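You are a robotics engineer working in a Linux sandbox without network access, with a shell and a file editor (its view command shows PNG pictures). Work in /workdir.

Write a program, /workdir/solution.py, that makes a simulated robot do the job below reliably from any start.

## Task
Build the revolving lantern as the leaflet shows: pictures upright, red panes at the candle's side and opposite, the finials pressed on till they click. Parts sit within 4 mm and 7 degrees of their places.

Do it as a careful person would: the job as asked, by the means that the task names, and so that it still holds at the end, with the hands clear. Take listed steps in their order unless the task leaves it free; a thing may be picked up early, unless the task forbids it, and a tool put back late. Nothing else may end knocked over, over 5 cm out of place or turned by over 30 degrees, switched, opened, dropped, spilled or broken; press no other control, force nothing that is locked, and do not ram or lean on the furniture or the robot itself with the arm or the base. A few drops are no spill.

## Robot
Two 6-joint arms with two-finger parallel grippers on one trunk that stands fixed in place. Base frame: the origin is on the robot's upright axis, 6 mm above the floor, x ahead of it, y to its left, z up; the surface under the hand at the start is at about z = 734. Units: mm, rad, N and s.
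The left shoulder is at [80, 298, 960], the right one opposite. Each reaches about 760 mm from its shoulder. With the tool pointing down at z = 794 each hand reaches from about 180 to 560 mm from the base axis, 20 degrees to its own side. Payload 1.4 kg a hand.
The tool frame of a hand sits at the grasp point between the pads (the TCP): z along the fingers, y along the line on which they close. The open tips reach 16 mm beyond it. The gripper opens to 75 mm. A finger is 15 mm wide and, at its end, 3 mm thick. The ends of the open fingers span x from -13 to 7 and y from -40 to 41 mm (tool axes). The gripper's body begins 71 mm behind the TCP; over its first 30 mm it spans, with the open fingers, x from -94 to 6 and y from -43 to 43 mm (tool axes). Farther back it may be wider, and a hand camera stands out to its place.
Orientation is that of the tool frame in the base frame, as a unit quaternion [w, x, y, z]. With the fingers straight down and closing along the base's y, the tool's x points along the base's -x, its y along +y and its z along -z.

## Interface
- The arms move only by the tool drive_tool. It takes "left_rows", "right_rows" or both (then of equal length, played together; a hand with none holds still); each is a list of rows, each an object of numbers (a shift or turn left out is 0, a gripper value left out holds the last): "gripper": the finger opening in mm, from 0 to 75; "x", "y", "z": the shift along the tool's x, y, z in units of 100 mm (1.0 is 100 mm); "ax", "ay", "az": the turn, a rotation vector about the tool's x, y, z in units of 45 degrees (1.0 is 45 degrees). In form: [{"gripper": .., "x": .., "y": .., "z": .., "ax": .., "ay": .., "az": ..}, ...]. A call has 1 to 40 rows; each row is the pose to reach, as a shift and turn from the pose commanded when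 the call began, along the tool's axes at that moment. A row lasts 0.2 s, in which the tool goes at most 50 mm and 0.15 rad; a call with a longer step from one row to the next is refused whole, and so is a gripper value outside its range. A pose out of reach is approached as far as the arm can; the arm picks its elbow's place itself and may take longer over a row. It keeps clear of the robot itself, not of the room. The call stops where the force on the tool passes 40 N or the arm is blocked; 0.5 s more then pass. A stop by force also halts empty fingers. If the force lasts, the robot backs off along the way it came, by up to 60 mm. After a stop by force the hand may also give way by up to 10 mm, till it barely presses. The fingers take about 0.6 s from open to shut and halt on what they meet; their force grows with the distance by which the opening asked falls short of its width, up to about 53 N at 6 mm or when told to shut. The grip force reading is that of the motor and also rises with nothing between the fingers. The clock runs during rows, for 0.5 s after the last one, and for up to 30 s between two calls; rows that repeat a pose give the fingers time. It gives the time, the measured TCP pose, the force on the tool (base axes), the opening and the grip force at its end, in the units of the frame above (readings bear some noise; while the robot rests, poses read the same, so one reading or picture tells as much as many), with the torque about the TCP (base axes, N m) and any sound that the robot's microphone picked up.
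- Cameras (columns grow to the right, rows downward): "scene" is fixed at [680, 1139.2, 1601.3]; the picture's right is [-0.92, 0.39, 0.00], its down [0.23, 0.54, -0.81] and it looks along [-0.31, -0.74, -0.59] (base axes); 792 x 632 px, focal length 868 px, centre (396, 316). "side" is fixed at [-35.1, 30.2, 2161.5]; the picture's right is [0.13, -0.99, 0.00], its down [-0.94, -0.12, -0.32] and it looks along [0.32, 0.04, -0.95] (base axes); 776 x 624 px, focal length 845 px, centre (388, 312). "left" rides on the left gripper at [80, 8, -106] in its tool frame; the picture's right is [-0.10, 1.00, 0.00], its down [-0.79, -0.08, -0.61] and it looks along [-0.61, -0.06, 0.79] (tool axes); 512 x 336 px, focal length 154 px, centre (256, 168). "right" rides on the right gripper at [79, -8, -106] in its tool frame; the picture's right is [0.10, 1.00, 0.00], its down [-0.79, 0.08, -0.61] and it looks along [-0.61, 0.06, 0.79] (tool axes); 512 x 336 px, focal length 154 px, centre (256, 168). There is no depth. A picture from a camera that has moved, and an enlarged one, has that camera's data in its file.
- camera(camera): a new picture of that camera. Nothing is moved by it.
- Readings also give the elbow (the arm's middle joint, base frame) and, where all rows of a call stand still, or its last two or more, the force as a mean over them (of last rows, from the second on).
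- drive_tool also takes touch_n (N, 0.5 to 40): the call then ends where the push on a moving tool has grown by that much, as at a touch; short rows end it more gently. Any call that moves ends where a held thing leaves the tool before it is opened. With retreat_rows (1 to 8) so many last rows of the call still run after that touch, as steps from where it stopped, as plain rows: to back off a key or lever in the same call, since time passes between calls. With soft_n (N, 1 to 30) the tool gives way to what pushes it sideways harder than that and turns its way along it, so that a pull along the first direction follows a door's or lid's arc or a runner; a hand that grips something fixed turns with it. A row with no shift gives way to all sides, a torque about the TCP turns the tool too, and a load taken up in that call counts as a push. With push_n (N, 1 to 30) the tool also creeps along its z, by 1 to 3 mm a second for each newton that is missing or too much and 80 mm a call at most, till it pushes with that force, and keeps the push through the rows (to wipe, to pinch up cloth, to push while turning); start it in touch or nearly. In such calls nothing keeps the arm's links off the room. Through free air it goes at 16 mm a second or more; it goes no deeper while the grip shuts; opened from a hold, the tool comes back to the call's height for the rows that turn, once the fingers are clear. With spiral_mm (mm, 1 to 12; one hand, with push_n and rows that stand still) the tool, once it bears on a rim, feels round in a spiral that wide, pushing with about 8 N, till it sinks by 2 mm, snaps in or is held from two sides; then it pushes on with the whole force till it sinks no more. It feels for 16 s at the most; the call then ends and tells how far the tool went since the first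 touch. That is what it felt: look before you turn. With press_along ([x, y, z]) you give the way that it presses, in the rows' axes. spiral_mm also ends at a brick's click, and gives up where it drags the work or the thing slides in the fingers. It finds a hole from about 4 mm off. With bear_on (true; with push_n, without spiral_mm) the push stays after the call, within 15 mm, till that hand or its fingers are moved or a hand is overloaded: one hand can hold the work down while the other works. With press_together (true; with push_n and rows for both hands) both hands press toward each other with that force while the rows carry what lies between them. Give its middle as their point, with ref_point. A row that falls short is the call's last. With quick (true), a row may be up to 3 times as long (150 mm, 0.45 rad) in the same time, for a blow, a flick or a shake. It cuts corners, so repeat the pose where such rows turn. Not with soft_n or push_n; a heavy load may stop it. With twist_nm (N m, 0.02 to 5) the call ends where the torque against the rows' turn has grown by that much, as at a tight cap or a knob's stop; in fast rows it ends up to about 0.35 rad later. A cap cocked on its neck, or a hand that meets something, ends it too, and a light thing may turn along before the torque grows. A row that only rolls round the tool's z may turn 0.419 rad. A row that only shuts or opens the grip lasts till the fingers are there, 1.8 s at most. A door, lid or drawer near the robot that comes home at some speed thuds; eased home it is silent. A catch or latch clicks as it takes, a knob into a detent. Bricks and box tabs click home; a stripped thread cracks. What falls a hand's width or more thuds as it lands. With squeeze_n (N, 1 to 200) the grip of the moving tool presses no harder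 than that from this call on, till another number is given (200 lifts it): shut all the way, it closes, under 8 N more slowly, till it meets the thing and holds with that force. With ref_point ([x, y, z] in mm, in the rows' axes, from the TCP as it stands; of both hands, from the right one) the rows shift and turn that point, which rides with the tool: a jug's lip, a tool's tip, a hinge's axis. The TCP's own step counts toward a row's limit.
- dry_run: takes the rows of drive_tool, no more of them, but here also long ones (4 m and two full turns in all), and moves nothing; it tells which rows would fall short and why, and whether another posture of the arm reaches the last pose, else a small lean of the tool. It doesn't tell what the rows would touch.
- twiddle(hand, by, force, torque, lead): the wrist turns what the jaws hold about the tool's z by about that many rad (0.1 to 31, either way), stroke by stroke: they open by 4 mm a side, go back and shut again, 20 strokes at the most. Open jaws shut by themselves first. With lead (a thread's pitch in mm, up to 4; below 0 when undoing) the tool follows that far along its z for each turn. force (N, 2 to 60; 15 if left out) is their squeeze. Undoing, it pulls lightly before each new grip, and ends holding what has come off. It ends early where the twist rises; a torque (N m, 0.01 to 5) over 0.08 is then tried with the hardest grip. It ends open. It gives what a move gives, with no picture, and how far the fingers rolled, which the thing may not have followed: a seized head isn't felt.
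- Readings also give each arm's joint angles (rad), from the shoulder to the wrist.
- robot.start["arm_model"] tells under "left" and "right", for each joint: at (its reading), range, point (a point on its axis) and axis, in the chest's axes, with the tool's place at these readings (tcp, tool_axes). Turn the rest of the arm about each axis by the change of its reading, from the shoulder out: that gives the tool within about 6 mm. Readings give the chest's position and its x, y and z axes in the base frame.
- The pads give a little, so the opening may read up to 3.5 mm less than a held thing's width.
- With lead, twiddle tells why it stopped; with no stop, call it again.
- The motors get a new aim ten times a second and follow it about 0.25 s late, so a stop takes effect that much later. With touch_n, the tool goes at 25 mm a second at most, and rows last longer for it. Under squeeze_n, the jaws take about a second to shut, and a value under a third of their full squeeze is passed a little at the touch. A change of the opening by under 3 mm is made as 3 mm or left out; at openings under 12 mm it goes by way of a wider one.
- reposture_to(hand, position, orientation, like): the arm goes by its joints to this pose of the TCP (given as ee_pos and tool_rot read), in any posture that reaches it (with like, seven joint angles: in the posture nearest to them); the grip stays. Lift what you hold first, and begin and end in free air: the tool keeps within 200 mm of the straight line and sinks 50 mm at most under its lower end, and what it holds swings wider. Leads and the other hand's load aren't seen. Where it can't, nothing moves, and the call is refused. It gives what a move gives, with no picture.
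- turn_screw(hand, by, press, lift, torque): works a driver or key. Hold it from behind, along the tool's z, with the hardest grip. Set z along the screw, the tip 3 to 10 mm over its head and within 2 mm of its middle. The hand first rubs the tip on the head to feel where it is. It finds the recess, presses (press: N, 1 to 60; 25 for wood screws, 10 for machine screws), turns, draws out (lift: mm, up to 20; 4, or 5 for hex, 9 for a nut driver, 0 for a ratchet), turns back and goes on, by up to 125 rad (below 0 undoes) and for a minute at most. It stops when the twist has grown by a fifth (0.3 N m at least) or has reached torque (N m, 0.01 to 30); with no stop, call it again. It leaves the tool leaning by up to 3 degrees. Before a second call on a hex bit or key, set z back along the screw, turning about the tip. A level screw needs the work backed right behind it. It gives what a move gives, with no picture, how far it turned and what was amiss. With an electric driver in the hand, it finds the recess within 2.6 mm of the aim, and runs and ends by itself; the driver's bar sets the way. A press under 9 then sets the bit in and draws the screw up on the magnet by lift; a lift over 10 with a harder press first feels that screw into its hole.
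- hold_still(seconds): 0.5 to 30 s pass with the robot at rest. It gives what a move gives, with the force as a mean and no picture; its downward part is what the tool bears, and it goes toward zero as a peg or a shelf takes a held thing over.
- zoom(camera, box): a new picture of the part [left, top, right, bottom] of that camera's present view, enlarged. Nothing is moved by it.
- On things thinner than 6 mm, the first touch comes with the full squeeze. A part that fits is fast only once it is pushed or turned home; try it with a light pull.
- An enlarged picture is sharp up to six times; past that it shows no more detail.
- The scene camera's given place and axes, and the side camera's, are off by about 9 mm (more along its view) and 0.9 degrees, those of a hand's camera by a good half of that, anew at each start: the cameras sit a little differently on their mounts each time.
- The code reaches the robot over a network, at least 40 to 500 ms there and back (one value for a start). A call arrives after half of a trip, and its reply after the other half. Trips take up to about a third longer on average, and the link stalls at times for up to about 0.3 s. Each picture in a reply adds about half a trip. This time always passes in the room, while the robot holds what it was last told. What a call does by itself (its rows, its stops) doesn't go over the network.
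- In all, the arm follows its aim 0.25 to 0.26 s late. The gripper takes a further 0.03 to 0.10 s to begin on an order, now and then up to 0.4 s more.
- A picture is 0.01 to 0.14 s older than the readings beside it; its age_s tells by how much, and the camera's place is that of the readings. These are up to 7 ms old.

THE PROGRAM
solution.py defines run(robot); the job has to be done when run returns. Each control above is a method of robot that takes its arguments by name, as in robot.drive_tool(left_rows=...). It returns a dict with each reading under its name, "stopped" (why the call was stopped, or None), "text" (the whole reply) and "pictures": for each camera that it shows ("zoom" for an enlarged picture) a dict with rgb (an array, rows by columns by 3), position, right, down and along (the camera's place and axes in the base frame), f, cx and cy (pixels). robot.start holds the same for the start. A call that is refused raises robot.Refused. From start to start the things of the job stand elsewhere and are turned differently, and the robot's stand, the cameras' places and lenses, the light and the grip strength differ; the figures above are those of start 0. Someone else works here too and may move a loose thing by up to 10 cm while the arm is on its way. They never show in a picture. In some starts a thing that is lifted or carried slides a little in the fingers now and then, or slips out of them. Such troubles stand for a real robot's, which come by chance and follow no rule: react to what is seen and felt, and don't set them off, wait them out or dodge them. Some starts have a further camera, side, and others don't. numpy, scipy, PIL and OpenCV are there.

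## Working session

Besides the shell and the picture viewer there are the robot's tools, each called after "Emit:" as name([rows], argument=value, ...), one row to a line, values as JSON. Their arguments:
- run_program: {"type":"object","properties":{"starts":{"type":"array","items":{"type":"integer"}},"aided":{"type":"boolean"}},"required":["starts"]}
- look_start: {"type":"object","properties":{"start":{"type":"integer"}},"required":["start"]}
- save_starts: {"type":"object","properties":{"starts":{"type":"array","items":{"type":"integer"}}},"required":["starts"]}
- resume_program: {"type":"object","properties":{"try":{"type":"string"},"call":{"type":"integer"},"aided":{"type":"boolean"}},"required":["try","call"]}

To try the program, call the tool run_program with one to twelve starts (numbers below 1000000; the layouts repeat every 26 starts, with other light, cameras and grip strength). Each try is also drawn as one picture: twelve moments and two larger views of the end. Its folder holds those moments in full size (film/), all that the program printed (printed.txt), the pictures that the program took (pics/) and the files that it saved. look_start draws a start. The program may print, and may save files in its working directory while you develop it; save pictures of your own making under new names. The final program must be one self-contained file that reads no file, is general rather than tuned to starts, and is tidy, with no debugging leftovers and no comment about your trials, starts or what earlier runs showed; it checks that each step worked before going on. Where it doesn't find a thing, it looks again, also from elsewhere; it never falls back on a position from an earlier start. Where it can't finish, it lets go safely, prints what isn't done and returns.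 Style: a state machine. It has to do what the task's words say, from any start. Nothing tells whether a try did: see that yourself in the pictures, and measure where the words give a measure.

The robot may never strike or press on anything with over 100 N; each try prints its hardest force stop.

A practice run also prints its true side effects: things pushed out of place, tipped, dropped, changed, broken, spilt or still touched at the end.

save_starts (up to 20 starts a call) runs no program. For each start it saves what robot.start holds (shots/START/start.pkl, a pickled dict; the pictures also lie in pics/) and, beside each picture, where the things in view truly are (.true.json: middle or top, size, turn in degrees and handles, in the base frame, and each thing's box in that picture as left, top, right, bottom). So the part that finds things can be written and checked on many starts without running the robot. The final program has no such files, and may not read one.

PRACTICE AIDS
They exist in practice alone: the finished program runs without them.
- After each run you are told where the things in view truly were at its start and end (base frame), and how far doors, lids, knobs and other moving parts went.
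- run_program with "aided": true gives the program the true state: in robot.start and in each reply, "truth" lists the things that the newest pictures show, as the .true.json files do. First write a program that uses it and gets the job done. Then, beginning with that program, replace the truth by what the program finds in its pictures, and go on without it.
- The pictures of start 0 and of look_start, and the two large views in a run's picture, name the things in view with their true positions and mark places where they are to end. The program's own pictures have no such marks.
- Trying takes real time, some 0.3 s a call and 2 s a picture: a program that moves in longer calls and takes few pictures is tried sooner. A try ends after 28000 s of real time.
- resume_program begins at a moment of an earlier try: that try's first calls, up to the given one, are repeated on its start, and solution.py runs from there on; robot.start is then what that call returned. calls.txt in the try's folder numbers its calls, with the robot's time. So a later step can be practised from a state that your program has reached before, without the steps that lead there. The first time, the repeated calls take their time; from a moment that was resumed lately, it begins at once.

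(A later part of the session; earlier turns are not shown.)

```bash
cd /workdir && cat src/30_arm.py src/40_shape.py
```

```text
# ---------------------------------------------------------------- the arms

STIFFNESS = np.array([80.0, 80, 80, 10, 10, 10])      # N m / rad
SAG = np.array([0, 0.8, 0.6, 2.5, 4, 2]) * 1e-3       # rad / N m, beyond the motors
PLAY = np.array([2.2, 0.3, 0, 0, 0.8, 0.7]) * 1e-3    # rad that a link trails its motor
FRICTION = np.array([3.5, 6, 4.3, 2.5, 4.5, 4.7]) * 1e-3      # rad that a motor trails its aim ...
FRICTION_BY_LOAD = np.array([0, 0.7, 0.5, 1, 1, 1]) * 1e-3    # ... and more for each N m
RUN_UP = np.array([8, 8, 8, 12, 12, 12]) * 1e-3       # rad that a joint must slide to trail by just that
WOBBLE = spread(0.5, 0.002)                           # what the calibration leaves unexplained

# Balls (x, y, z, radius) that fill a finger and the camera, in the tool's axes, and the links, in their own.
FINGER_BALLS = np.array([[x, r, z, r] for z, r, back, count in (
    (13, 2, -6, 3), (4, 2.5, -13, 3), (-6, 3.5, -21, 4), (-18, 5, -28, 4), (-33, 8, -38, 4), (-54, 12.5, -82, 5))
    for x in np.linspace(6.5 - r, back, count)])
CAMERA_BALLS = np.array([[90, 0, -120, 23], [60, 0, -122, 12], [35, 0, -120, 11], [10, 0, -118, 11]])
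LINK_BALLS = {
    1: np.array([[0, 0, z, 48] for z in (0, 65, 130, 195)]),
    2: np.array([[0, 0, 0, 55], [-50, 0, 40, 48], [-40, 0, 95, 42], [-28, 0, 145, 42], [-15, 0, 200, 42]]),
    3: np.array([[0, 0, 0, 45], [-35, 0, 30, 40], [-55, 0, 74, 40], [0, 0, 74, 42]]),
    6: np.array([[-44, 0, -115, 35], [-44, 0, -140, 36]] + [[x, y, -83, 15] for x in (-8, -32, -56, -80)
                                                           for y in (-30, 0, 30)])}


def finger_balls(opening):
    finger = FINGER_BALLS + [0, opening / 2, 0, 0]
    return np.vstack([finger, finger * [1, -1, 1, 1]])


class Linkage:
    """Joints: azimuth, shoulder, elbow (0 when straight), wrist pitch, wrist yaw, roll."""

    def __init__(self, start, side):
        model, used = start["arm_model"][side], [0, 1, 3, 4, 5, 6]
        chest = pose(Rotation.from_matrix(np.transpose(start["chest axes"])).as_matrix(), start["chest position"])
        points = apply(chest, np.array(model["point"])[used])
        axes = unit(np.array(model["axis"])[used] @ chest[:3, :3].T)
        self.first_pose = chest @ pose(Rotation.from_matrix(np.transpose(model["tool_axes"])).as_matrix(), model["tcp"])
        wrist = points[4] + axes[4] * ((points[5] - points[4]) @ axes[4])
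        self.root = np.r_[points[0, :2], points[1, 2]]
        self.lengths = norm(np.diff([self.root, *points[1:4], wrist], axis=0))
        self.tcp = -apply(inv(self.first_pose), wrist)
        self.first_q = self.joints(self.first_pose)[0]
        own_axes = [F[:3, k] for F, k in zip(self.frames(self.first_q), (2, 1, 1, 1, 0, 2))]
        self.sign = np.sign((own_axes * axes).sum(1))
        self.zero = self.first_q - self.sign * np.array(model["at"])[used]
        self.low, self.high = np.sort(self.zero + self.sign * np.array(model["range"])[used].T, axis=0)
        self.low[2] = 0.15

    def from_reading(self, angles):
        return self.zero + self.sign * np.delete(angles, 2)

    def frames(self, q, stretch=0.0):
        """The frames after each of the six joints, and the tool's."""
        out, upper, fore, hand = self.lengths + stretch
        q = np.moveaxis(q, -1, 0)
        steps = [shift(*self.root) @ turn("z", q[0]), shift(out) @ turn("y", q[1]),
                 shift(z=upper) @ turn("y", q[2]), shift(z=fore) @ turn("y", q[3]),
                 shift(z=hand) @ turn("x", q[4]), turn("z", q[5]), shift(*self.tcp)]
        return list(itertools.accumulate(steps, np.matmul))

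    def tool(self, q):
        return self.frames(q)[-1]

    def joints(self, T, stretch=0.0):
        """The joint angles for tool poses, and whether the links are long enough."""
        out, upper, fore, hand = self.lengths + stretch
        wrist = apply(T, -self.tcp) - self.root
        azimuth = np.arctan2(wrist[..., 1], wrist[..., 0])
        R = turn("z", -azimuth) @ T
        pitch = np.arctan2(R[..., 0, 2], R[..., 2, 2]) % (2 * PI)
        ahead = norm(wrist[..., :2]) - out - hand * np.sin(pitch)
        above = wrist[..., 2] - hand * np.cos(pitch)
        cosine = (ahead ** 2 + above ** 2 - upper ** 2 - fore ** 2) / (2 * upper * fore)
        elbow = np.arccos(np.clip(cosine, -1, 1))
        shoulder = np.arctan2(ahead, above) - np.arctan2(fore * np.sin(elbow), upper + fore * np.cos(elbow))
        q = [azimuth, shoulder, elbow, pitch - shoulder - elbow,
             -np.arcsin(np.clip(R[..., 1, 2], -1, 1)), np.arctan2(R[..., 1, 0], R[..., 1, 1])]
        return np.stack(q, -1), np.abs(cosine) < 1

    def jacobian(self, q, point=None):
        """The shift of a point on the tool, and the tool's turn, for each joint."""
        frames = self.frames(q)
        point = frames[-1][:3, 3] if point is None else point
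        axes = np.array([F[:3, k] for F, k in zip(frames, (2, 1, 1, 1, 0, 2))])
        return np.vstack([np.cross(axes, point - np.array(frames)[:6, :3, 3]).T, axes.T])

    def weight(self, q):
        """Roughly the torques (N m) that the arm's own weight puts on its joints."""
        frames = self.frames(q)
        p = [F[..., :3, 3] for F in frames]
        masses = [(1, 1.2, (p[1] + p[2]) / 2), (2, 1.0, (p[2] + p[3]) / 2),
                  (3, 0.5, apply(frames[4], [-40, 0, 0])), (5, 0.9, apply(frames[5], [15, 0, 79]))]
        torques = [sum(-9.81e-3 * kg * (np.cross(centre - p[j], UP) * frames[j][..., :3, k]).sum(-1)
                       for link, kg, centre in masses if link >= j)
                   for j, k in enumerate((2, 1, 1, 1, 0, 2))]
        return np.stack(torques, -1)


class Calibration:
    """The node that tells where the tool truly is for the motors' angles q."""

    SIGMA = np.r_[spread(2.5, 0.007),                       # the arm's footing
                  0.002, 0.005, 0.005, 0.04, 0.04, 0.04,    # the joints' zeros
                  1.0, 2.0, 2.0, 1.5,                       # the links' lengths
                  0.4, 0.5]                                 # the sag of arm and wrist

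    def __init__(self, belief, linkage):
        self.belief, self.linkage = belief, linkage
        self.value = np.zeros(len(self.SIGMA))
        self.index = belief.add(self, self.SIGMA)
        self.q = linkage.first_q
        self.side_of_play = np.zeros(6)
        self.known = (None, None)

    @staticmethod
    def stepped(value, step):
        return value + step

    def footing(self, value):
        """The zeros' errors turn the tool, but leave its place at the start about as it is read."""
        link = self.linkage
        undo = link.first_pose[:3, 3] - link.tool(link.first_q + value[6:12])[:3, 3]
        return shift(*(link.root + undo)) @ from_step(value[:6]) @ shift(*-link.root)

    def bend(self, q, value):
        sag = SAG * (1 + np.repeat(value[16:18], 3)) * self.linkage.weight(q)
        return value[6:12] + sag - PLAY * self.side_of_play

    def frames(self, q, value=None):
        value = self.value if value is None else value
        return self.footing(value) @ np.array(self.linkage.frames(q + self.bend(q, value), value[12:16]))

    def tool(self, q, value=None):
        return self.frames(q, value)[-1]

    def joints(self, T):
        q, reached = self.linkage.joints(inv(self.footing(self.value)) @ T, self.value[12:16])
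        return q - self.bend(q - self.value[6:12], self.value), reached

    def world(self):
        key = self.value.tobytes() + self.q.tobytes()
        if key != self.known[0]:
            self.known = (key, self.tool(self.q))
        return self.known[1]

    def motion(self):
        M, back = np.zeros((6, len(self.belief.cov))), inv(self.world())
        nudged = np.array([self.tool(self.q, self.value + d) for d in 1e-5 * np.eye(len(self.value))])
        M[:, self.index] = to_step(nudged @ back).T / 1e-5
        return M


class Arm:
    """Drives one arm so that its joints come to rest where they are wanted, in spite of friction."""

    def __init__(self, robot, belief, side):
        self.robot, self.side = robot, side
        self.linkage = Linkage(robot.start, side)
        self.calibration = Calibration(belief, self.linkage)
        self.hand = Node(belief, self.calibration, pose(), WOBBLE)
        self.told_mount = inv(self.linkage.first_pose) @ camera_pose(robot.start["pictures"][side])
        self.commanded = self.linkage.first_pose
        self.opening = robot.start[side + "_opening"]
        self.force = np.zeros(3)
        self.heard = ""
        self.held, self.held_width, self.load = None, 0.0, 0.0

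    @property
    def q(self):
        return self.calibration.q

    def tool(self, q=None):
        return self.hand.world() if q is None else self.calibration.tool(q) @ self.hand.value

    def joints(self, T):
        """The joint angles for true tool poses, and how far (rad) they are inside their limits."""
        q, reached = self.calibration.joints(T @ inv(self.hand.value))
        room = np.minimum(q - self.linkage.low, self.linkage.high - q).min(-1)
        return q, np.where(reached, room, -1.0)

    def body_balls(self, q):
        frames = self.calibration.frames(q)
        parts = [moved(frames[link], balls) for link, balls in LINK_BALLS.items()]
        return np.concatenate(parts + [moved(frames[-1], CAMERA_BALLS)], -2)

    def finger_balls(self, q, opening):
        return moved(self.tool(q), finger_balls(opening))

    def guard_balls(self, q, opening):
        """Balls round the fingers and the camera that the robot's own control keeps off its trunk."""
        return moved(self.linkage.tool(q), np.vstack([finger_balls(opening) + [0, 0, 0, 15], [82, 0, -119, 40]]))

    def fingers(self):
        """The fingers' shapes and their poses in the tool's axes."""
        return [(shape, shift(y=side * self.opening / 2)) for side, shape in FINGERS.items()]

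    def note_pose(self, T, q, sigma):
        """Takes in a read tool pose together with coarser joint angles."""
        near = self.linkage.tool(q)
        error = np.r_[T[:3, 3] - near[:3, 3], to_step(T @ inv(near))[3:]]
        scale = 1 / spread(0.15, 0.0015)
        J = self.linkage.jacobian(q) * scale[:, None]
        q = q + np.linalg.solve(J.T @ J + np.eye(6) / sigma ** 2, J.T @ (error * scale))
        moved, calibration = q - self.q, self.calibration
        calibration.side_of_play = np.clip(calibration.side_of_play + moved / PLAY[0], -1, 1)
        calibration.q = q
        self.hand.fade(0.95 * np.exp(-norm(moved) / 0.5), WOBBLE)

    def note(self, reply):
        self.note_pose(self.read_pose(reply), self.linkage.from_reading(reply[self.side + "_joint angles"]), 0.0006)
        self.opening = reply[self.side + "_opening"]
        self.force = np.array(reply.get(self.side + "_mean force", reply[self.side + "_ft_force"]))
        self.heard += reply["text"]

    def read_pose(self, reply):
        w, x, y, z = reply[self.side + "_tool_rot"]
        return pose(Rotation.from_quat([x, y, z, w]).as_matrix(), reply[self.side + "_ee_pos"])

    def anchor(self, reply):
        """Commands the pose that was read, so that it is known from where the next rows count."""
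        self.commanded = self.read_pose(reply)
        with contextlib.suppress(self.robot.Refused):
            self.note(self.robot.reposture_to(hand=self.side, position=reply[self.side + "_ee_pos"],
                                              orientation=reply[self.side + "_tool_rot"],
                                              like=reply[self.side + "_joint angles"]))

    def send(self, aims, opening=None):
        """Plays the motors' aims as rows."""
        targets = self.linkage.tool(np.array(aims))
        for begin in range(0, len(targets), 40):
            part = targets[begin:begin + 40]
            steps = to_step(inv(self.commanded) @ part) / spread(100, PI / 4)
            rows = [dict(zip(("x", "y", "z", "ax", "ay", "az"), map(float, step))) for step in steps]
            if opening is not None:
                rows[0]["gripper"] = float(np.clip(opening, 0, 75))
            reply = self.robot.drive_tool(**{self.side + "_rows": rows})
            self.note(reply)
            self.commanded = part[-1]
            if reply["stopped"] or "out of reach" in reply["text"]:
                self.anchor(reply)
                raise Trouble(reply["stopped"] or f"the {self.side} arm fell short of a pose")

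    def follow(self, path, opening=None, push=0.0):
        """Goes through joint angles, one a row, each aim leading by what friction and load take.

        push is the force (or one for each row) with which the tool is to press down.
        """
        path = np.array(path)
        at, way, aims = self.q, np.zeros(6), []
        friction = FRICTION + FRICTION_BY_LOAD * np.abs(self.linkage.weight(path))
        for q, drag, force in zip(path, friction, np.broadcast_to(push, len(path))):
            moves = np.abs(q - at) > 0.0005
            way, at = np.where(moves, np.sign(q - at), way), np.where(moves, q, at)
            aims.append(q + way * drag + (self.load - force) * self.levers(q) / STIFFNESS)
        aims = np.clip(aims, self.linkage.low, self.linkage.high)
        self.send(self.spaced(self.linkage.joints(self.commanded)[0], aims, 48, 0.145), opening)

    def levers(self, q):
        """The joints' torques (N m) for each N with which the hand lifts what it holds."""
        if self.held is None:
            return np.zeros(6)
        q = q + self.calibration.bend(q, self.calibration.value)
        return self.linkage.jacobian(q, apply(self.linkage.tool(q) @ self.held.value, self.held.shape.middle))[2] / 1000

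    def spaced(self, begin, corners, mm, rad):
        """Joint angles through the corners, such that no step of the tool exceeds mm or rad."""
        out = []
        for end in corners:
            for count in itertools.count(1):
                leg = np.linspace(begin, end, count + 1)
                T = self.linkage.tool(leg)
                steps = to_step(inv(T[:-1]) @ T[1:])
                if norm(steps[:, :3]).max() <= mm and norm(steps[:, 3:]).max() <= rad:
                    break
            out += list(leg[1:])
            begin = end
        return out

    def solve(self, poses):
        path, room = self.joints(poses)
        if room.min() < -0.05:
            raise Trouble(f"a pose is out of the {self.side} arm's reach")
        return path

    def glide(self, corners, opening=None):
        """Goes by the joints through the corners, slowing down at each."""
        path = [self.q]
        for end in corners:
            count = len(self.spaced(path[-1], [end], 42, 0.13))
            gone = np.cumsum([0.4, *np.ones(count - 1), 0.45, 0.15]) / count
            path += list(path[-1] + np.outer(gone, end - path[-1]))
        self.follow(path[1:], opening)

    def line(self, goal, mm):
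        """Moves the tool straight to a true pose, by mm a row."""
        step = to_step(inv(self.tool()) @ goal)
        count = int(max(norm(step[:3]) / mm, norm(step[3:]) / 0.1)) + 1
        self.follow(self.solve(between(self.tool(), goal, np.arange(1, count + 1) / count)))

    def stroke(self, top, bottom, settled):
        """Goes up to one true pose and straight down to another, in a way that repeats well.

        Joints that the stroke hardly turns get a run-up, which ends at the fraction settled of the way.
        """
        gone = np.linspace(0, 1, 9)
        path = self.solve(between(top, bottom, gone))
        travel = path[-1] - path[0]
        run_up = np.where(travel < -0.003, -1, 1) * np.maximum(RUN_UP - np.abs(travel) * settled, 0)
        path -= np.outer(ramp(gone, settled, 0), run_up)
        self.follow([*self.spaced(self.q, path[:1], 12, 0.1), *path])

    def press(self, force):
        """Presses down where the tool is, with a force that grows to so many N."""
        forces = np.r_[np.linspace(0, force, int(force / 3) + 2)[1:], force]
        self.follow([self.q] * len(forces), push=forces)

    def relax(self):
        """Aims the motors at where they are, so that the arm neither pushes nor lifts."""
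        self.load = 0.0
        self.follow([self.q])

    def clicked(self):
        return "snap" in self.heard or "click" in self.heard

    def grip(self, opening):
        self.send([self.linkage.joints(self.commanded)[0]], opening)


def camera_pose(picture):
    axes = np.transpose([picture["right"], picture["down"], picture["along"]])
    return pose(Rotation.from_matrix(axes).as_matrix(), picture["position"])


# ---------------------------------------------------------------- shapes

class Shape:
    """A model: edges to fit, convex solids that hide things, and boxes to keep clear of."""

    STEP = 0.5

    def __init__(self):
        self.points, self.ways = np.zeros((0, 3)), np.zeros((0, 3))
        self.solids = np.zeros((0, 18, 4))
        self.cones = []
        self.prints = []
        self.corners = np.zeros((0, 3))
        self.boxes = np.zeros((0, 2, 3))
        self.probes = []

    def edge(self, a, b):
        points, ways = self.along(np.array(a, float), np.array(b, float))
        self.points, self.ways = np.vstack([self.points, points]), np.vstack([self.ways, ways])
        return self

    def along(self, a, b):
        count = max(1, int(norm(b - a) / self.STEP) - 1)
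        return np.linspace(a, b, count + 2)[1:-1], np.tile(unit(b - a), (count, 1))

    def loop(self, corners):
        for a, b in zip(corners, np.roll(corners, 1, 0)):
            self.edge(a, b)
        return self

    def printed(self, corners, normal):
        """A loop printed on a face, which shows only from the front."""
        self.prints.append((Shape().loop(corners), np.array(normal)))
        return self

    def ring(self, x, y, z, radius):
        points = circle(radius, 0, int(2 * PI * radius / self.STEP))
        self.points = np.vstack([self.points, points + [x, y, z]])
        self.ways = np.vstack([self.ways, np.cross(UP, points) / radius])
        return self

    def solid(self, corners):
        planes = np.unique(ConvexHull(corners).equations.round(5), axis=0)
        self.solids = np.concatenate([self.solids, np.resize(planes, (1, 18, 4))])
        self.corners = np.vstack([self.corners, corners])
        return self

    def block(self, x, y, half_x, half_y, low, high):
        foot, top = (rectangle(x, y, half_x, half_y, z) for z in (low, high))
        for a, b in zip(foot, top):
            self.edge(a, b)
        return self.loop(foot).loop(top).solid(np.vstack([foot, top]))

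    def lathe(self, *profile, smooth=False):
        """A body of revolution about z, from (z, radius) pairs."""
        for z, radius in () if smooth else profile:
            self.ring(0, 0, z, radius)
        for (z0, r0), (z1, r1) in zip(profile, profile[1:]):
            if z1 > z0:
                self.solid(np.vstack([circle(r0, z0, 16), circle(r1, z1, 16)]))
                self.cones.append((z0, r0, z1, r1))
        return self

    def bulk(self, x, y, half_x, half_y, low, high):
        box = [[x, y, (low + high) / 2], [half_x, half_y, (high - low) / 2]]
        self.boxes = np.concatenate([self.boxes, [box]])
        return self

    def looks(self, colour, points):
        """Says that a camera sees this colour in the direction of these points."""
        self.probes.append((colour, np.reshape(points, (-1, 3)).astype(float)))
        return self

    def middle(self):
        return (self.corners.min(0) + self.corners.max(0)) / 2

    def radius(self):
        return norm(self.corners - self.middle).max()

    def balls(self):
        """Balls (x, y, z, radius) that fill the boxes."""
        out = []
        for middle, half in self.boxes:
            radius = min(half.min(), 20)
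            axes = [np.linspace(radius - h, h - radius, int((h - radius) / 8 + 1.9)) for h in half]
            out += [[*(middle + place), radius] for place in itertools.product(*axes)]
        return np.array(out)

    def edges(self, eye):
        """Points and directions of all edges, with the round bodies' outlines as seen from the eye."""
        parts = [(self.points, self.ways)]
        parts += [(lines.points, lines.ways) for lines, normal in self.prints if unit(eye - self.middle) @ normal > 0.2]
        for z0, r0, z1, r1 in self.cones:
            cosine = (r0 + (r1 - r0) * (eye[2] - z0) / (z1 - z0)) / (norm(eye[:2]) + 1e-9)
            for side in (-1, 1) if abs(cosine) < 1 else ():
                rim = turn("z", np.arctan2(eye[1], eye[0]) + side * np.arccos(cosine))
                parts.append(self.along(*apply(rim, [[r0, 0, z0], [r1, 0, z1]])))
        return [np.vstack(part) for part in zip(*parts)]

    def hides(self, eye, points, grow):
        """Which of the points lie behind the solids, grown by some mm."""
        hidden = behind_balls(eye, points, np.r_[self.middle, self.radius + 2][None])
        room = grow - self.solids[..., 3] - self.solids[..., :3] @ eye
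        rate = np.einsum("nk,spk->nsp", points[hidden] - eye, self.solids[..., :3], optimize=True) + 1e-9
        t = room / rate
        hidden[hidden] = (np.where(rate < 0, t, 0).max(2) < np.where(rate > 0, t, 1).min(2)).any(1)
        return hidden


def rectangle(x, y, half_x, half_y, z):
    return np.array([[-1, -1, 0], [1, -1, 0], [1, 1, 0], [-1, 1, 0.0]]) * [half_x, half_y, 0] + [x, y, z]


def circle(radius, z, count):
    return apply(turn("z", np.arange(count) * 2 * PI / count), [radius, 0, z])


def behind_balls(eye, points, balls):
    rays, centres = points - eye, balls[:, :3] - eye
    reach = unit(rays) @ centres.T
    nearest = np.clip(reach, 0, norm(rays)[:, None])
    return (norm(centres) ** 2 - 2 * nearest * reach + nearest ** 2 < balls[:, 3] ** 2).any(1)
```

```bash
cd /workdir && cat src/45_parts.py src/50_view.py
```

```text
# ---------------------------------------------------------------- the parts, each standing on z = 0

QUARTERS = turn("z", np.arange(4) * PI / 2)
CORNERS = apply(QUARTERS, [56, 56, 0])[:, :2]
WELL = (0, -30)


def around(radius, z=0.0, count=12):
    return circle(radius, z, count)


def round_rectangle(half_x, half_y, z):
    corners = rectangle(0, 0, half_x, half_y, z)
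    return np.vstack(np.linspace(corners, np.roll(corners, 1, 0), 5)[:-1])


def on_axis(low, high, count):
    return np.outer(np.linspace(low, high, count), UP)


def base_shape():
    shape = Shape().block(0, 0, 76, 76, 0, 20).ring(*WELL, 20, 14.9).ring(0, 0, 20, 3.6).bulk(0, 0, 76, 76, 0, 20)
    for x, y in CORNERS:
        shape.loop(rectangle(x, y, 5.55, 5.55, 20))
    return shape.looks("red", round_rectangle(69, 69, 20)).looks("red", round_rectangle(25, 12, 20))


def frame_shape():
    shape = Shape()
    for x, y in CORNERS:
        shape.ring(x, y, 10, 4.2).ring(x, y, 0, 4.2)
    for half, z in itertools.product((44, 74), (0, 10)):
        shape.loop(rectangle(0, 0, half, half, z))
    for bar in (59, 0, 15, 74), (-59, 0, 15, 74), (0, 59, 74, 15), (0, -59, 74, 15):
        shape.solid(np.vstack([rectangle(*bar, 0), rectangle(*bar, 10)])).bulk(*bar, 0, 10)
    return shape.looks("red", round_rectangle(67, 67, 10)).looks("red", round_rectangle(50, 50, 10)).looks(
        "grey", round_rectangle(28, 28, 0))


def post_shape():
    shape = Shape().block(0, 0, 5, 5, 0.3, 14).lathe((138, 3.5), (159.5, 3.5), (161, 2), smooth=True).ring(0, 0, 160.4, 2.8)
    for x, y in CORNERS / 10:
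        shape.block(x, y, 3.3, 3.3, 14, 138)
    shape.solid(np.vstack([rectangle(0, 0, 5, 5, z) for z in (14, 138)]))
    return shape.bulk(0, 0, 9, 9, 0, 138).bulk(0, 0, 4, 4, 138, 161).looks("warm", on_axis(22, 134, 12))


def spindle_shape():
    shape = Shape().lathe((0.3, 2.6), (1.2, 3), (14, 3), (14, 9), (26, 9), (30, 3), (93, 3), (93, 6.5), (96, 6.5), (96, 3))
    shape.lathe((96, 3), (132.6, 3), (137, 1), smooth=True).ring(0, 0, 137, 1)
    return shape.bulk(0, 0, 9, 9, 0, 30).bulk(0, 0, 5, 5, 30, 137).looks("warm", on_axis(18, 130, 14))


def pane_shape():
    shape = Shape().block(0, 0, 50.6, 1.5, 0, 122).bulk(0, 0, 50.5, 1.5, 0, 122)
    for side in -1, 1:
        shape.printed(rectangle(0, 61, 43.9, 55.3, 1.5 * side)[:, [0, 2, 1]], [0, side, 0])
    return shape.looks("vivid", round_rectangle(40, 42, 0)[:, [0, 2, 1]] + 72 * UP)


def candle_shape():
    shape = Shape().lathe((0, 14), (30, 14)).lathe((30, 2), (34, 3.5), (46, 0.4), smooth=True)
    shape.bulk(0, 0, 13, 13, 0, 30).bulk(0, 0, 3, 3, 30, 46)
    return shape.looks("warm", on_axis(32, 39, 3)).looks("grey", around(11, 22))


def wheel_shape():
    shape = Shape().lathe((0, 35.5), (40.7, 35.5)).lathe((40.7, 7.4), (66, 7.4)).ring(0, 0, 66, 3.6)
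    shape.bulk(0, 0, 34, 34, 0, 43).bulk(0, 0, 7, 7, 43, 66)
    return shape.looks("red", on_axis(47, 61, 4)).looks("grey", around(28, 30)).looks("patterned", around(30, 38))


def finial_shape():
    shape = Shape().lathe((0, 9), (12, 9)).lathe((12, 9), (16, 9.5), (21, 7), (26, 2), smooth=True)
    shape.ring(0, 0, 0, 5).ring(0, 0, 26, 2).bulk(0, 0, 9, 9, 0, 25)
    return shape.looks("warm", [*around(5, 4, 4), *around(5, 15, 4), 21 * UP])


def post_rack_shape():
    shape = Shape().block(0, 0, 135, 25, 0, 22).bulk(0, 0, 135, 25, 0, 22)
    return shape.looks("wood", round_rectangle(128, 18, 22))


def pane_rack_shape():
    shape = Shape().block(0, 0, 60, 70, 0, 8).bulk(0, 0, 60, 70, 0, 8)
    for y in PANE_SLOTS:
        shape.block(0, y - 5.6, 45, 3.2, 8, 31.3).block(0, y + 5.6, 45, 3.2, 8, 31.3).bulk(0, y, 45, 9, 8, 31.3)
    return shape.looks("wood", round_rectangle(54, 64, 8))


def leaflet_shape():
    """The leaflet on its stand; its foot runs along y and it leans back toward +x."""
    slope = np.array([0.53, 0, 0.848])

    def spots(ys, heights):
        return [[0, y, 0] + s * slope for y in ys for s in heights]

    shape = Shape().loop(spots([210], [0, 297]) + spots([-210], [297, 0]))
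    shape.solid(spots([-210, 210], [0, 297]) + [[190, -210, 0], [190, 210, 0]])
    for y in range(-200, 201, 80):
        shape.edge(*spots([y], [10, 262]))
    for z in range(0, 250, 32):
        shape.bulk(95 + z * 0.31, 0, 95 - z * 0.31, 210, z, z + 30)
    columns = np.arange(-160, 161, 80)
    shape.looks("tinted", spots([*columns - 20, *columns + 20], [35, 70]))
    return shape.looks("grey", spots(columns + 12, [102, 143, 232])).looks("tinted", spots(columns - 16, [172]))


def finger_shape(side):
    """One finger in the tool's axes, with its pad in the plane y = 0."""
    mirror = np.array([1, side, 1])
    tip, knee, root = mirror * [[6, 2.9, 13.5], [6.1, 7.7, -13.7], [6.1, 25, -55]]
    pad = mirror * [[6, 0, 13.6], [-7.7, 0, 13], [-46, 1.2, -34.6], [-75, 2, -66], [6, 2, -66]]
    shape = Shape().edge(tip, knee).edge(knee, root).edge(pad[0], tip).edge(pad[0], pad[1]).edge(pad[1], pad[2])
    shape.solid([*pad[:3], pad[4], tip, knee, mirror * [-7.7, 2.5, 13]])
    return shape.solid([knee, root, [6, 0, -13.7], *pad[2:], mirror * [-75, 10, -66]])


def outline_shape():
    """The room that the finished lantern will take."""
    return Shape().bulk(0, 0, 80, 80, 0, 146)


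def trunk_shape():
    shape = Shape()
    for box in (0, 0, 155, 430, 770, 843), (0, 0, 32, 32, 843, 1500), (60, 298, 50, 50, 843, 982), (60, -298, 50, 50, 843, 982):
        shape.block(*box).bulk(*box)
    return shape


FINGERS = {side: finger_shape(side) for side in (-1, 1)}
POST_SLOTS = (-55, 0, 55, 110)
PANE_SLOTS = (-54, -18, 18, 54)
PANE_GROUND = np.array([[x, 0, z] for x in range(-36, 37, 8) for z in range(44, 109, 8) if abs(x) > 30 or z > 95])


# ---------------------------------------------------------------- pictures

LEAST_DOUBT = np.diag(spread(0.02, 1e-4) ** 2)


def ramp(value, low, high):
    return np.clip((value - low) / (high - low), 0, 1)


class View:
    """One picture. Points are given in the camera's axes."""

    def __init__(self, picture, camera):
        self.camera, self.rgb, self.f = camera, picture["rgb"].astype(np.float32), picture["f"]
        self.centre = np.array([picture["cx"], picture["cy"]]) - 0.5
        self.size = np.array(self.rgb.shape[1::-1])
        self.light = cv2.GaussianBlur((self.rgb / 255) ** 2.2, (0, 0), 0.7)

    def pixels(self, points):
        return points[..., :2] / np.maximum(points[..., 2:], 1) * self.f + self.centre

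    def shows(self, points):
        pixels = self.pixels(points)
        return (points[..., 2] > 15) & (pixels > 2).all(-1) & (pixels < self.size - 3).all(-1)

    def at(self, image, points):
        u, v = np.moveaxis(np.clip(self.pixels(points) + 0.5, 0, self.size - 1).astype(int), -1, 0)
        return image[v, u]

    def colours(self):
        """How well each pixel fits each named colour, from 0 to 1."""
        even = cv2.GaussianBlur(self.rgb, (0, 0), 0.6) / self.camera.white.astype(np.float32)
        hue, chroma, value = np.moveaxis(cv2.cvtColor(even, cv2.COLOR_RGB2HSV), -1, 0)
        hue, chroma = wrap(hue, 360), chroma * value / (value + 0.04)
        tinted = ramp(chroma, 0.12, 0.26) * ramp(hue, -60, -45) * ramp(hue, 75, 62)
        contrast = cv2.morphologyEx(value, cv2.MORPH_GRADIENT, np.ones((int(self.f / 70) + 3,) * 2))
        return {"red": tinted * ramp(hue, 30, 18), "warm": tinted * ramp(hue, 8, 22), "wood": tinted * ramp(hue, -5, 8),
                "vivid": tinted * ramp(chroma, 0.25, 0.45), "grey": ramp(chroma, 0.3, 0.15),
                "patterned": ramp(contrast, 0.05, 0.2), "tinted": tinted}

    def lines(self):
        """At half size, for eight directions: how clearly an edge with that normal runs near by."""
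        small = cv2.pyrDown(self.rgb)
        gx, gy = (cv2.Sobel(small, -1, *order) / 8 for order in ((1, 0), (0, 1)))
        xx, xy, yy = (gx * gx).sum(2), (gx * gy).sum(2), (gy * gy).sum(2)
        maps = []
        for angle in np.arange(8) * PI / 4:
            facing = np.maximum((xx - yy) * np.cos(angle) + 2 * xy * np.sin(angle), 0) / (xx + yy + 8)
            edge = cv2.dilate((facing ** 2).astype(np.float32), np.ones((2, 2)))
            maps.append(cv2.GaussianBlur(edge, (0, 0), 1.0) - 0.7 * cv2.blur(edge, (25, 25)))
        return maps

    def normals(self, points, ways):
        along = unit(self.pixels(points + 0.1 * ways) - self.pixels(points))
        return along[:, ::-1] * [-1, 1]

    def crossings(self, pixels, normals, reach):
        """Where edges cross the normals, within reach pixels, and their strengths."""
        offsets = np.arange(-reach - 2, reach + 3.0)
        places = pixels[:, None] + offsets[:, None] * normals[:, None]
        aside = (normals[:, ::-1] * [-1.5, 1.5])[:, None]
        light = sum(cv2.remap(self.light, (places + k * aside).astype(np.float32), None, cv2.INTER_LINEAR,
                              borderMode=cv2.BORDER_REPLICATE) for k in (-1, 0, 1)) / 3
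        slope = norm(light[:, 2:] - light[:, :-2])
        before, peak, after = slope[:, :-2], slope[:, 1:-1], slope[:, 2:]
        grey = light ** (1 / 2.2) * 255
        strength = norm(grey[:, 3:-1] - grey[:, 1:-3]) / 2
        fine = np.clip((before - after) / 2 / np.minimum(before - 2 * peak + after, -1e-6), -0.5, 0.5)
        return offsets[2:-2] + fine, np.where((peak >= before) & (peak > after) & (strength > self.grain), strength, 0)

    def grain(self):
        grey = self.light[::4] ** (1 / 2.2) * 255
        return 0.6 + 1.6 * np.quantile(norm(grey[:, 2:] - grey[:, :-2]) / 2, 0.4)


class Camera(Node):
    """A camera on a hand, or a fixed one."""

    def __init__(self, robot, belief, name, arm=None):
        self.robot, self.name, self.arm = robot, name, arm
        picture = robot.start["pictures"][name]
        if arm:
            super().__init__(belief, arm.hand, arm.told_mount, spread([3.5, 3.5, 7], 0.006))
        else:
            super().__init__(belief, None, camera_pose(picture), spread([7, 7, 14], 0.012))
        self.whole = View(picture, self)
        self.white = np.ones(3)

    def take(self, box=None):
        """A new picture, enlarged to the box if one is given."""
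        if box is None:
            picture = self.robot.camera(camera=self.name)["pictures"][self.name]
        else:
            picture = self.robot.zoom(camera=self.name, box=box)["pictures"]["zoom"]
        if self.arm:
            self.arm.note_pose(camera_pose(picture) @ inv(self.arm.told_mount), self.arm.q, 0.0015)
        return View(picture, self)

    def take_of(self, places, margin):
        """A picture that holds the places (base frame), with margin mm around them."""
        points, size = apply(inv(self.world()), places), self.whole.size
        pixels = np.clip(self.whole.pixels(points), 0, size)
        pad = margin * self.whole.f / np.maximum(points[:, 2:], 40)
        low, high = np.maximum((pixels - pad).min(0), 0), np.minimum((pixels + pad).max(0), size)
        half = size * np.clip(((high - low) / size).max(), 1 / 6, 1) / 2
        middle = np.clip((low + high) / 2, half, size - half)
        return self.take([int(round(x)) for x in np.r_[middle - half, middle + half]])


class Match:
    """The pose at which rigidly joined shapes best fit a picture, near an expected pose.

    bodies are (shape, pose) pairs in the group's own axes; screen tells which points (camera axes)
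    other things hide; cov is the covariance of the expected pose, as a step in its own axes.
    """

    def __init__(self, view, bodies, screen, expected, cov):
        self.view, self.bodies, self.screen, self.expected = view, bodies, screen, expected
        self.cov = cov + LEAST_DOUBT
        self.pose, self.support, self.surprise, self.information = expected, 0.0, 0.0, np.zeros((6, 6))
        points, ways = self.outline(expected)
        self.count = len(points)
        if self.count >= 12:
            fits = [self.refine(*start) for start in self.starts(points, ways)]
            self.support, self.surprise, self.pose, self.information = max(fits, key=lambda f: f[0] - f[1] / 300)

    def outline(self, T):
        """Visible edge points, some pixels apart, and their directions."""
        view, eye, points, ways = self.view, inv(T)[:3, 3], [], []
        for shape, X in self.bodies:
            stride = max(1, int(2.5 * apply(T @ X, shape.middle)[2] / view.f / Shape.STEP))
            p, w = (part[::stride] for part in shape.edges(apply(inv(X), eye)))
            points.append(apply(X, p))
            ways.append(w @ X[:3, :3].T)
        points, ways = np.vstack(points), np.vstack(ways)
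        seen = apply(T, points)
        steps = norm(view.pixels(seen + ways @ T[:3, :3].T) - view.pixels(seen)) * seen[:, 2] / view.f
        kept = view.shows(seen) & (np.diff(np.cumsum(np.clip(steps, 0, 2)) // 2, prepend=0) > 0)
        for shape, X in self.bodies:
            kept[kept] = ~shape.hides(apply(inv(X), eye), apply(inv(X), points[kept]), -0.12)
        unscreened = kept.sum()
        kept[kept] = ~self.screen(seen[kept])
        self.share = kept.sum() / max(unscreened, 1)
        return points[kept], ways[kept]

    def probes(self, T):
        """The visible colour probes, as (colour, points) pairs."""
        for shape, X in self.bodies:
            for colour, points in shape.probes:
                seen = apply(T @ X, points)
                kept = self.view.shows(seen) & ~self.screen(seen)
                if kept.sum() >= 2:
                    yield colour, apply(X, points[kept])

    def colour(self):
        """How well the colours agree at the found pose."""
        return np.mean([self.view.at(self.view.colours[colour], apply(self.pose, points)).mean()
                        for colour, points in self.probes(self.pose)] or [1.0])

    def rates(self, T, points, directions):
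        """Pixels that the points move in the picture's directions, for each part of a step."""
        seen = apply(T, points)
        rows = np.c_[directions, -(directions * seen[:, :2]).sum(1) / seen[:, 2]] * self.view.f / seen[:, 2:] @ T[:3, :3]
        return np.c_[rows, np.cross(points, rows)]

    def starts(self, points, ways):
        """Poses to refine: likely ones, each slid over the picture to where it fits best."""
        view, T, cov = self.view, self.expected, self.cov
        J = self.rates(T, points, view.normals(apply(T, points), ways @ T[:3, :3].T))
        doubt = np.sqrt(((J @ cov) * J).sum(1).mean())
        if doubt < 2.5:
            return [(T, 2 + 2.5 * doubt)]
        middle = points.mean(0)
        sliding = self.rates(T, np.array([middle, middle]), np.eye(2))
        slide_cov = sliding @ cov @ sliding.T + np.eye(2)
        gain = cov @ sliding.T @ np.linalg.inv(slide_cov)
        steps = np.random.default_rng(0).normal(size=(30, 6)) @ np.linalg.cholesky(cov).T
        steps = np.vstack([np.zeros(6), 1.2 * (steps - steps @ (gain @ sliding).T)])
        rest = np.sqrt(np.mean((steps @ J.T) ** 2))
        radius = int(min(2 * np.sqrt(np.trace(slide_cov)) + 2, 90))
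        slides = np.stack(np.meshgrid(*[2.0 * np.arange(-radius, radius + 1)] * 2), -1)
        unlikely = ((slides @ np.linalg.inv(slide_cov)) * slides).sum(-1) / 250
        few, probes, found = slice(0, None, len(points) // 250 + 1), list(self.probes(T)), []
        lines = [np.pad(image, radius) for image in view.lines]
        colours = {name: np.pad(view.colours[name][::2, ::2], radius, mode="edge") for name, _ in probes}

        def mean(images, seen):
            cells = (np.clip(view.pixels(seen), 0, view.size - 2) / 2 + 0.5).astype(int)
            return sum(image[v:v + 2 * radius + 1, u:u + 2 * radius + 1] for image, (u, v) in zip(images, cells)) / len(cells)

        for step in steps[:int(1 + rest ** 2 / 2)]:
            X = T @ from_step(step)
            seen = apply(X, points[few])
            normals = view.normals(seen, ways[few] @ X[:3, :3].T)
            score = mean([lines[round(np.arctan2(y, x) * 8 / PI) % 8] for x, y in normals], seen) - unlikely
            score += sum(mean(itertools.repeat(colours[name]), apply(X, p)) for name, p in probes) * 0.3 / max(1, len(probes))
            wanted = view.pixels(apply(X, middle)) + slides.reshape(-1, 2)[score.argmax()]
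            for _ in range(3):
                step = step + gain @ (wanted - view.pixels(apply(T @ from_step(step), middle)))
            found.append((score.max(), T @ from_step(step)))
        return [(X, np.clip(4 + rest, 5, 12)) for _, X in sorted(found, key=lambda f: -f[0])[:3]]

    def refine(self, T, reach):
        """Draws the outline onto the nearest edges: (support, surprise, pose, information)."""
        view, prior = self.view, np.linalg.inv(self.cov)
        for turn_number, reach in enumerate([*np.geomspace(reach, 2.5, int(2 + reach / 2.5)), 2.5]):
            if turn_number % 2 == 0:
                points, ways = self.outline(T)
            if len(points) < 12:
                return 0.0, 0.0, T, np.zeros((6, 6))
            seen = apply(T, points)
            normals = view.normals(seen, ways @ T[:3, :3].T)
            offsets, strengths = view.crossings(view.pixels(seen), normals, int(reach))
            J, gone, step = self.rates(T, points, normals), to_step(inv(self.expected) @ T), np.zeros(6)
            for width in reach * np.array([0.7, 0.5, 0.35]):
                votes = strengths / (strengths + 5) * np.exp(-0.5 * ((offsets - (J @ step)[:, None]) / width) ** 2)
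                best = np.arange(len(points)), votes.argmax(1)
                variance = (width ** 2 / 3 + (0.1 * view.f / seen[:, 2]) ** 2) * (2 + len(points) / 30)
                weighted = J.T * votes[best] / variance
                information = weighted @ J
                step = np.linalg.solve(information + prior, weighted @ offsets[best] - prior @ gone)
            T = T @ from_step(step)
        slack = 0.8 + 0.2 * view.f / seen[:, 2:]
        hits = np.where(np.abs(offsets - (J @ step)[:, None]) < slack, ramp(strengths, 0, 2.5 * view.grain), 0).max(1)
        gone = to_step(inv(self.expected) @ T)
        return hits.sum() / max(len(hits), 0.6 * self.count), gone @ prior @ gone, T, information
```

```bash
cd /workdir && cat src/55_scene.py
```

```text
# ---------------------------------------------------------------- the scene

def turned(count, span=2 * PI, begin=0.0):
    return turn("z", begin + np.arange(count) * span / count)


def lying(count, middle, radius, degrees):
    """Poses of a long thing on its side, with that height of its axis over the origin."""
    return turned(count) @ shift(z=radius) @ turn("y", np.radians(degrees)) @ shift(z=-middle)


NUDGED = spread([10, 10, 0.1], [0.002, 0.002, 0.12])      # how a thing may have been pushed on the table
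SLID = spread([5, 0.5, 5], [0.03, 0.12, 0.03])            # how it may have slid in the fingers, in the tool's axes
UNSEATED = spread(3, 0.05)                                # how it may sit wrong in its seat


class Thing(Node):
    """A part or a rack. rests are the poses in which it may lie on the table."""

    def __init__(self, belief, name, shape, rests=None):
        super().__init__(belief, None, pose(), np.zeros(6))
        self.name, self.shape, self.rests = name, shape, rests
        self.lost = True        # it has to be looked for
        self.solid = True       # the arms keep clear of where it was last seen

    def known(self):
        return not self.lost and (not isinstance(self.parent, Thing) or self.parent.known())

    def rides_on(self, other):
        return self is other or not self.lost and isinstance(self.parent, Thing) and self.parent.rides_on(other)

    def forget(self):
        self.parent, self.value, self.lost = None, pose(), True

    def put(self, parent, world, sigma, axes=None):
        super().put(parent, world, sigma, axes)
        self.lost = False

    def middle(self):
        return apply(self.world(), self.shape.middle)

    def corners(self):
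        return apply(self.world(), self.shape.corners)

    def gap(self, balls):
        """The least distance to the balls."""
        back, (middles, halves) = inv(self.world()), np.moveaxis(self.shape.boxes, 1, 0)
        centres = balls[..., :3] @ back[:3, :3].T + back[:3, 3]
        return (norm(np.maximum(np.abs(centres[..., None, :] - middles) - halves, 0)).min(-1) - balls[..., 3]).min(-1)


class Scene:
    """All that is known of the robot and the things, and the ways to learn more from pictures."""

    def __init__(self, robot):
        self.belief = belief = Belief()
        self.arms = [Arm(robot, belief, side) for side in ("left", "right")]
        self.table = Node(belief, None, shift(z=740), spread([0, 0, 10], [0.001, 0.001, 0]))
        for arm, other in zip(self.arms, self.arms[::-1]):
            arm.camera, arm.other = Camera(robot, belief, arm.side, arm), other
        self.fixed = [Camera(robot, belief, name) for name in ("side", "scene") if name in robot.start["pictures"]]

        self.things = []
        self.trunk = self.add("trunk", trunk_shape())
        self.trunk.lost = False
        self.outline = self.add("outline", outline_shape())
        self.outline.solid = False
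        self.base = self.add("base", base_shape(), turned(36))
        self.frame = self.add("top frame", frame_shape(), turned(9, PI / 2))
        self.leaflet = self.add("leaflet", leaflet_shape(), turned(32, 2.4, -1.2))
        self.post_rack = self.add("post rack", post_rack_shape(), turned(72))
        self.pane_rack = self.add("pane rack", pane_rack_shape(), turned(20, PI, -PI))
        self.wheel = self.add("vane wheel", wheel_shape(), turned(1))
        self.finials = [self.add("finial", finial_shape(), np.array([pose(), *lying(12, 12, 9.4, 88.2)])) for _ in CORNERS]
        self.candle = self.add("candle", candle_shape(), np.array([pose(), *lying(12, 18, 14, 90)]))
        self.spindle = self.add("spindle", spindle_shape(), lying(72, 68, 7.5, 92))
        self.posts = [self.add("post", post_shape(), lying(72, 80, 9, 90)) for _ in POST_SLOTS]
        self.panes = [self.add("pane", pane_shape(), turned(18, PI) @ shift(0, 61, 1.5) @ turn("x", PI / 2))
                      for _ in PANE_SLOTS]
        for part, x in zip([self.spindle, *self.posts], (-110, *POST_SLOTS)):
            part.put(self.post_rack, shift(x, 0, 8), spread([0.5, 0.5, 0.2], [0.003, 0.003, 0.02]))
        for pane, y in zip(self.panes, PANE_SLOTS):
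            pane.put(self.pane_rack, shift(0, y, 8) @ turn("x", -0.032 * np.sign(y)),
                     spread([1, 0.4, 0.2], [0.015, 0.002, 0.006]))

    def add(self, *description):
        self.things.append(Thing(self.belief, *description))
        return self.things[-1]

    def known(self):
        return [thing for thing in self.things if thing.known()]

    def family(self, thing):
        return [other for other in self.things if other.rides_on(thing)]

    def table_z(self):
        return apply(self.table.world(), [400, 0, 0])[2]

    def screen(self, camera, but=()):
        """A function that tells which points (camera axes) the robot or the things hide."""
        back = inv(camera.world())
        bodies = [(thing.shape, thing.world()) for thing in self.known() if thing not in but]
        bodies += [(shape, arm.tool() @ X) for arm in self.arms if arm.hand not in but for shape, X in arm.fingers()]
        bodies = [(shape, inv(back @ T)) for shape, T in bodies]
        balls = np.vstack([arm.body_balls(arm.q)[:-len(CAMERA_BALLS) if arm is camera.arm else None] for arm in self.arms])
        balls = moved(back, balls) - [0, 0, 0, 3]

        def hidden(points):
            out = behind_balls(np.zeros(3), points, balls)
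            for shape, T in bodies:
                out |= shape.hides(T[:3, 3], apply(T, points), 0.4)
            return out
        return hidden

    def coupling(self, view, node):
        """How the belief's errors move a node before the camera, as steps in its own axes."""
        return adjoint(inv(node.world())) @ (node.motion() - view.camera.motion())

    def match(self, view, node, group=None, bodies=None):
        group = group or [node]
        bodies = bodies or [(thing.shape, inv(node.world()) @ thing.world()) for thing in group]
        A, expected = self.coupling(view, node), inv(view.camera.world()) @ node.world()
        return Match(view, bodies, self.screen(view.camera, group), expected, A @ self.belief.cov @ A.T)

    def accept(self, match, node, trust=1.0):
        """The Kalman update for a match."""
        belief, A = self.belief, self.coupling(match.view, node)
        cross = belief.cov @ A.T
        cov, saved, step = A @ cross + LEAST_DOUBT, belief.save(), np.zeros(len(cross))
        for _ in range(3):
            missing = to_step(inv(node.world()) @ match.view.camera.world() @ match.pose)
            step += cross @ np.linalg.solve(cov, missing)
            belief.restore(saved, step)
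        jump = to_step(inv(match.expected) @ match.pose)
        bent = np.diag(spread(0.03 * norm(jump[:3]), 0.05 * norm(jump[3:])) ** 2)
        information = trust * match.information
        belief.cov -= cross @ np.linalg.solve(np.eye(6) + information @ (cov + bent), information) @ cross.T
        belief.cov = (belief.cov + belief.cov.T) / 2

    def look(self, cameras, things, places=None, margin=25):
        """Updates the things from enlarged pictures, by default of all of them; tells which it found."""
        places = np.vstack([thing.corners() for thing in things]) if places is None else places
        views = [camera.take_of(places, margin) for camera in cameras]
        return [self.observe(views, thing) for thing in things]

    def observe(self, views, thing):
        """Whether a thing is about where it is believed to be; None if the pictures don't show that place.

        Only if it fits poorly there is it sought in the wider range to which it may have shifted.
        """
        before = self.belief.save()
        score = self.fit(views, thing)
        if score is None:
            return None
        best = self.belief.save()
        for order in itertools.permutations(views) if score < 0.7 else ():
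            self.belief.restore(before)
            self.unsettle(thing)
            shifted = self.fit(order, thing) or 0
            if shifted > max(0.5, score + 0.08):
                score, best = shifted, self.belief.save()
        self.belief.restore(best if score > 0.45 else before)
        return bool(score > 0.45)

    def fit(self, views, thing):
        """Takes in the matches of a thing in the pictures; tells how well it fits them."""
        scores, counts = [], []
        for view in views:
            match = self.match(view, thing)
            if match.count >= 20:
                scores.append(match.support - max(match.surprise - 12, 0) / 40)
                counts.append(match.count)
                if scores[-1] > 0.45:
                    self.accept(match, thing, ramp(scores[-1], 0.4, 0.75) ** 2)
        return np.average(scores, weights=counts) if counts else None

    def seek(self, views, thing, carrier, poses):
        """Tries poses for a thing on a carrier, and keeps the best one if it fits well."""
        best, most = None, 0.62
        thing.put(carrier, poses[0], np.zeros(6))
        before = self.belief.save()
        for T in poses:
            thing.put(carrier, T, np.zeros(6))
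            self.unsettle(thing)
            score = self.fit(views, thing) or 0
            if score > most:
                best, most = self.belief.save(), score
            self.belief.restore(before)
        self.belief.restore(best or before)
        return best is not None

    def unsettle(self, thing, share=1.0):
        """Allows for a thing having shifted on what carries it."""
        if thing.parent is self.table:
            thing.doubt(share * NUDGED)
        elif isinstance(thing.parent, Thing):
            thing.doubt(share * UNSEATED)
        else:
            thing.doubt(share * SLID, thing.parent.world())

    def check_table(self):
        """Marks as lost what a fixed camera shows to be gone from its place on the table."""
        unseen = things = [thing for thing in self.known() if thing.parent is self.table and thing is not self.leaflet]
        for camera in self.fixed:
            if unseen:
                overview = camera.take_of(np.vstack([thing.corners() for thing in unseen]), 25)
                verdicts = {thing: self.still_there(overview, thing, 12, 0) for thing in unseen}
                for thing in unseen:
                    if verdicts[thing] is False:
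                        thing.lost = self.still_there(camera.take_of(thing.corners(), 35), thing, 30, 0.5) is False
                unseen = [thing for thing in unseen if verdicts[thing] is None]
        if any(thing.lost for thing in things):
            raise Trouble("no longer in its place: " + ", ".join(thing.name for thing in things if thing.lost))

    def still_there(self, view, thing, least_count, share):
        """Like observe, but the belief stays as it is."""
        before = self.belief.save()
        self.unsettle(thing, share)
        match = self.match(view, thing)
        self.belief.restore(before)
        if match.count >= least_count and match.share > 0.4:
            return bool(min(match.support, match.colour() + 0.1) > 0.45)
        return None

    def redness(self, view, pane):
        """How red the visible spots on a pane's ground are."""
        T = inv(view.camera.world()) @ pane.world()
        spots = apply(T, PANE_GROUND)
        seen = view.shows(spots) & ~self.screen(view.camera, [pane])(spots) & (np.abs(unit(spots) @ T[:3, 1]) > 0.3)
        return view.at(view.colours["red"], spots[seen])

    def look_at_fingers(self, arm):
        """The fingers' edges tell how the camera sits on the hand."""
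        tips = np.vstack([apply(arm.tool() @ X, shape.points) for shape, X in arm.fingers()])
        match = self.match(arm.camera.take_of(tips, 10), arm.hand, bodies=arm.fingers())
        if match.support > 0.5:
            self.accept(match, arm.hand, 0.05)

    def balance(self, view):
        """Takes the table's colour for the camera's white."""
        x, y = grid(np.arange(230, 650, 10), np.arange(-450, 450, 10))
        spots = apply(inv(view.camera.world()) @ self.table.world(), np.c_[x, y, 0 * x])
        colours = view.at(view.rgb, spots[view.shows(spots) & ~self.screen(view.camera)(spots)]) + 1
        if len(colours) > 50:
            view.camera.white = np.median(colours[colours.min(1) >= np.quantile(colours.min(1), 0.4)], axis=0)

    def guesses(self, view, thing):
        """Places on the table where the colours suit the thing, best first, each with likely poses."""
        to_camera = inv(view.camera.world()) @ self.table.world()
        v, u = grid(np.arange(1, view.size[1], 3), np.arange(1, view.size[0], 3))
        rays = np.c_[(np.c_[u, v] - view.centre) / view.f, np.ones(len(u))]
        depth = to_camera[:3, 3] @ to_camera[:3, 2] / np.minimum(rays @ to_camera[:3, 2], -0.05)
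        taken = self.screen(view.camera)(rays * depth[:, None]).reshape(len(np.unique(v)), -1).astype(np.uint8)
        taken = cv2.resize(cv2.dilate(taken, np.ones((3, 3))), view.size, interpolation=cv2.INTER_NEAREST)
        taken[[0, -1]] = taken[:, [0, -1]] = 1
        maps = {name: np.where(taken, 0.6 if name == "grey" else 0.35, image) for name, image in view.colours.items()}

        probes = [(colour, apply(inv(thing.world()) @ part.world(), points))
                  for part in self.family(thing) for colour, points in part.shape.probes]
        step = np.clip(thing.shape.radius / 22, 2, 9)
        x, y = grid(np.arange(140, 900, step), np.arange(-700, 760, step))
        places, found = np.c_[x, y, 0 * x], []
        origins = apply(to_camera, places)
        for index, rest in enumerate(thing.rests):
            if thing.parent and len(self.family(thing)) > 1 and abs(wrap(yaw_of(rest) - yaw_of(thing.value))) > PI / 4:
                continue
            body = apply(rest, thing.shape.corners)
            outward = around(1, 0, 16)
            rim = outward * ((body @ outward.T).max(0)[:, None] + 9 + step) + UP * body[:, 2].mean()
            alive, score = np.flatnonzero(view.shows(origins)), 1.0
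            for colour, points in [(c, apply(rest, p)) for c, p in probes] + [("grey", rim)]:
                value = view.at(maps[colour], origins[alive, None] + points @ to_camera[:3, :3].T).mean(1)
                kept = value > (0.15 if points is rim else 0.38)
                alive, score = alive[kept], (score * value)[kept]
            found.append(np.c_[score, places[alive, :2], np.full(len(alive), index)])
        found = np.vstack(found)
        found = found[np.argsort(-found[:, 0])]
        while len(found):
            near = norm(found[:, 1:3] - found[0, 1:3]) < max(16, 0.4 * thing.shape.radius)
            best = [found[near & (found[:, 3] == index)] for index in dict.fromkeys(found[near, 3])][:13]
            yield [shift(*rows[rows[:, 0] > 0.95 * rows[0, 0], 1:3].mean(0)) @ thing.rests[int(rows[0, 3])] for rows in best]
            found = found[~near]

    def find(self, view, thing):
        """Looks for a lost thing in a picture, and checks each likely place in an enlarged one."""
        guesses = itertools.islice(self.guesses(view, thing), 3)
        return any(self.identify(view.camera, thing, self.table.world() @ np.array(poses)) for poses in guesses)

    def identify(self, camera, thing, poses):
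        """Tries poses at one place on the table. The thing is lost if none of them fits."""
        family, doubt = self.family(thing), spread([6, 6, 0.1], [0.002, 0.002, min(0.2, 7 / thing.shape.radius)])
        thing.put(self.table, poses[0], doubt)
        view, matches = camera.take_of(np.vstack([part.corners() for part in family]), 20), []
        for T in poses[:13 if thing.shape.radius < 110 and len(family) == 1 else 4]:
            thing.put(self.table, T, doubt, shift(*apply(T, thing.shape.middle)))
            matches += [(self.match(view, thing, group), T) for group in (family, [thing])[:len(family)]]
        match, T = max(matches, key=lambda m: m[0].support + 0.25 * (len(m[0].bodies) > 1))
        thing.put(self.table, T, doubt * [30, 30, 1, 1, 1, 3], shift(*apply(T, thing.shape.middle)))
        thing.lost = not self.believable(match, thing)
        if not thing.lost:
            self.accept(match, thing, 0.001 if thing is self.leaflet else 0.3)
        return not thing.lost

    def believable(self, match, thing):
        middle = apply(match.view.camera.world() @ match.pose, thing.shape.middle)
        apart = min(norm(middle - other.middle()) for other in self.known() if not other.rides_on(thing))
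        least = {"leaflet": 0.25, "finial": 0.68}.get(thing.name, 0.55)
        return match.support > least and match.colour() > 0.55 and match.count > 25 and apart > 15
```

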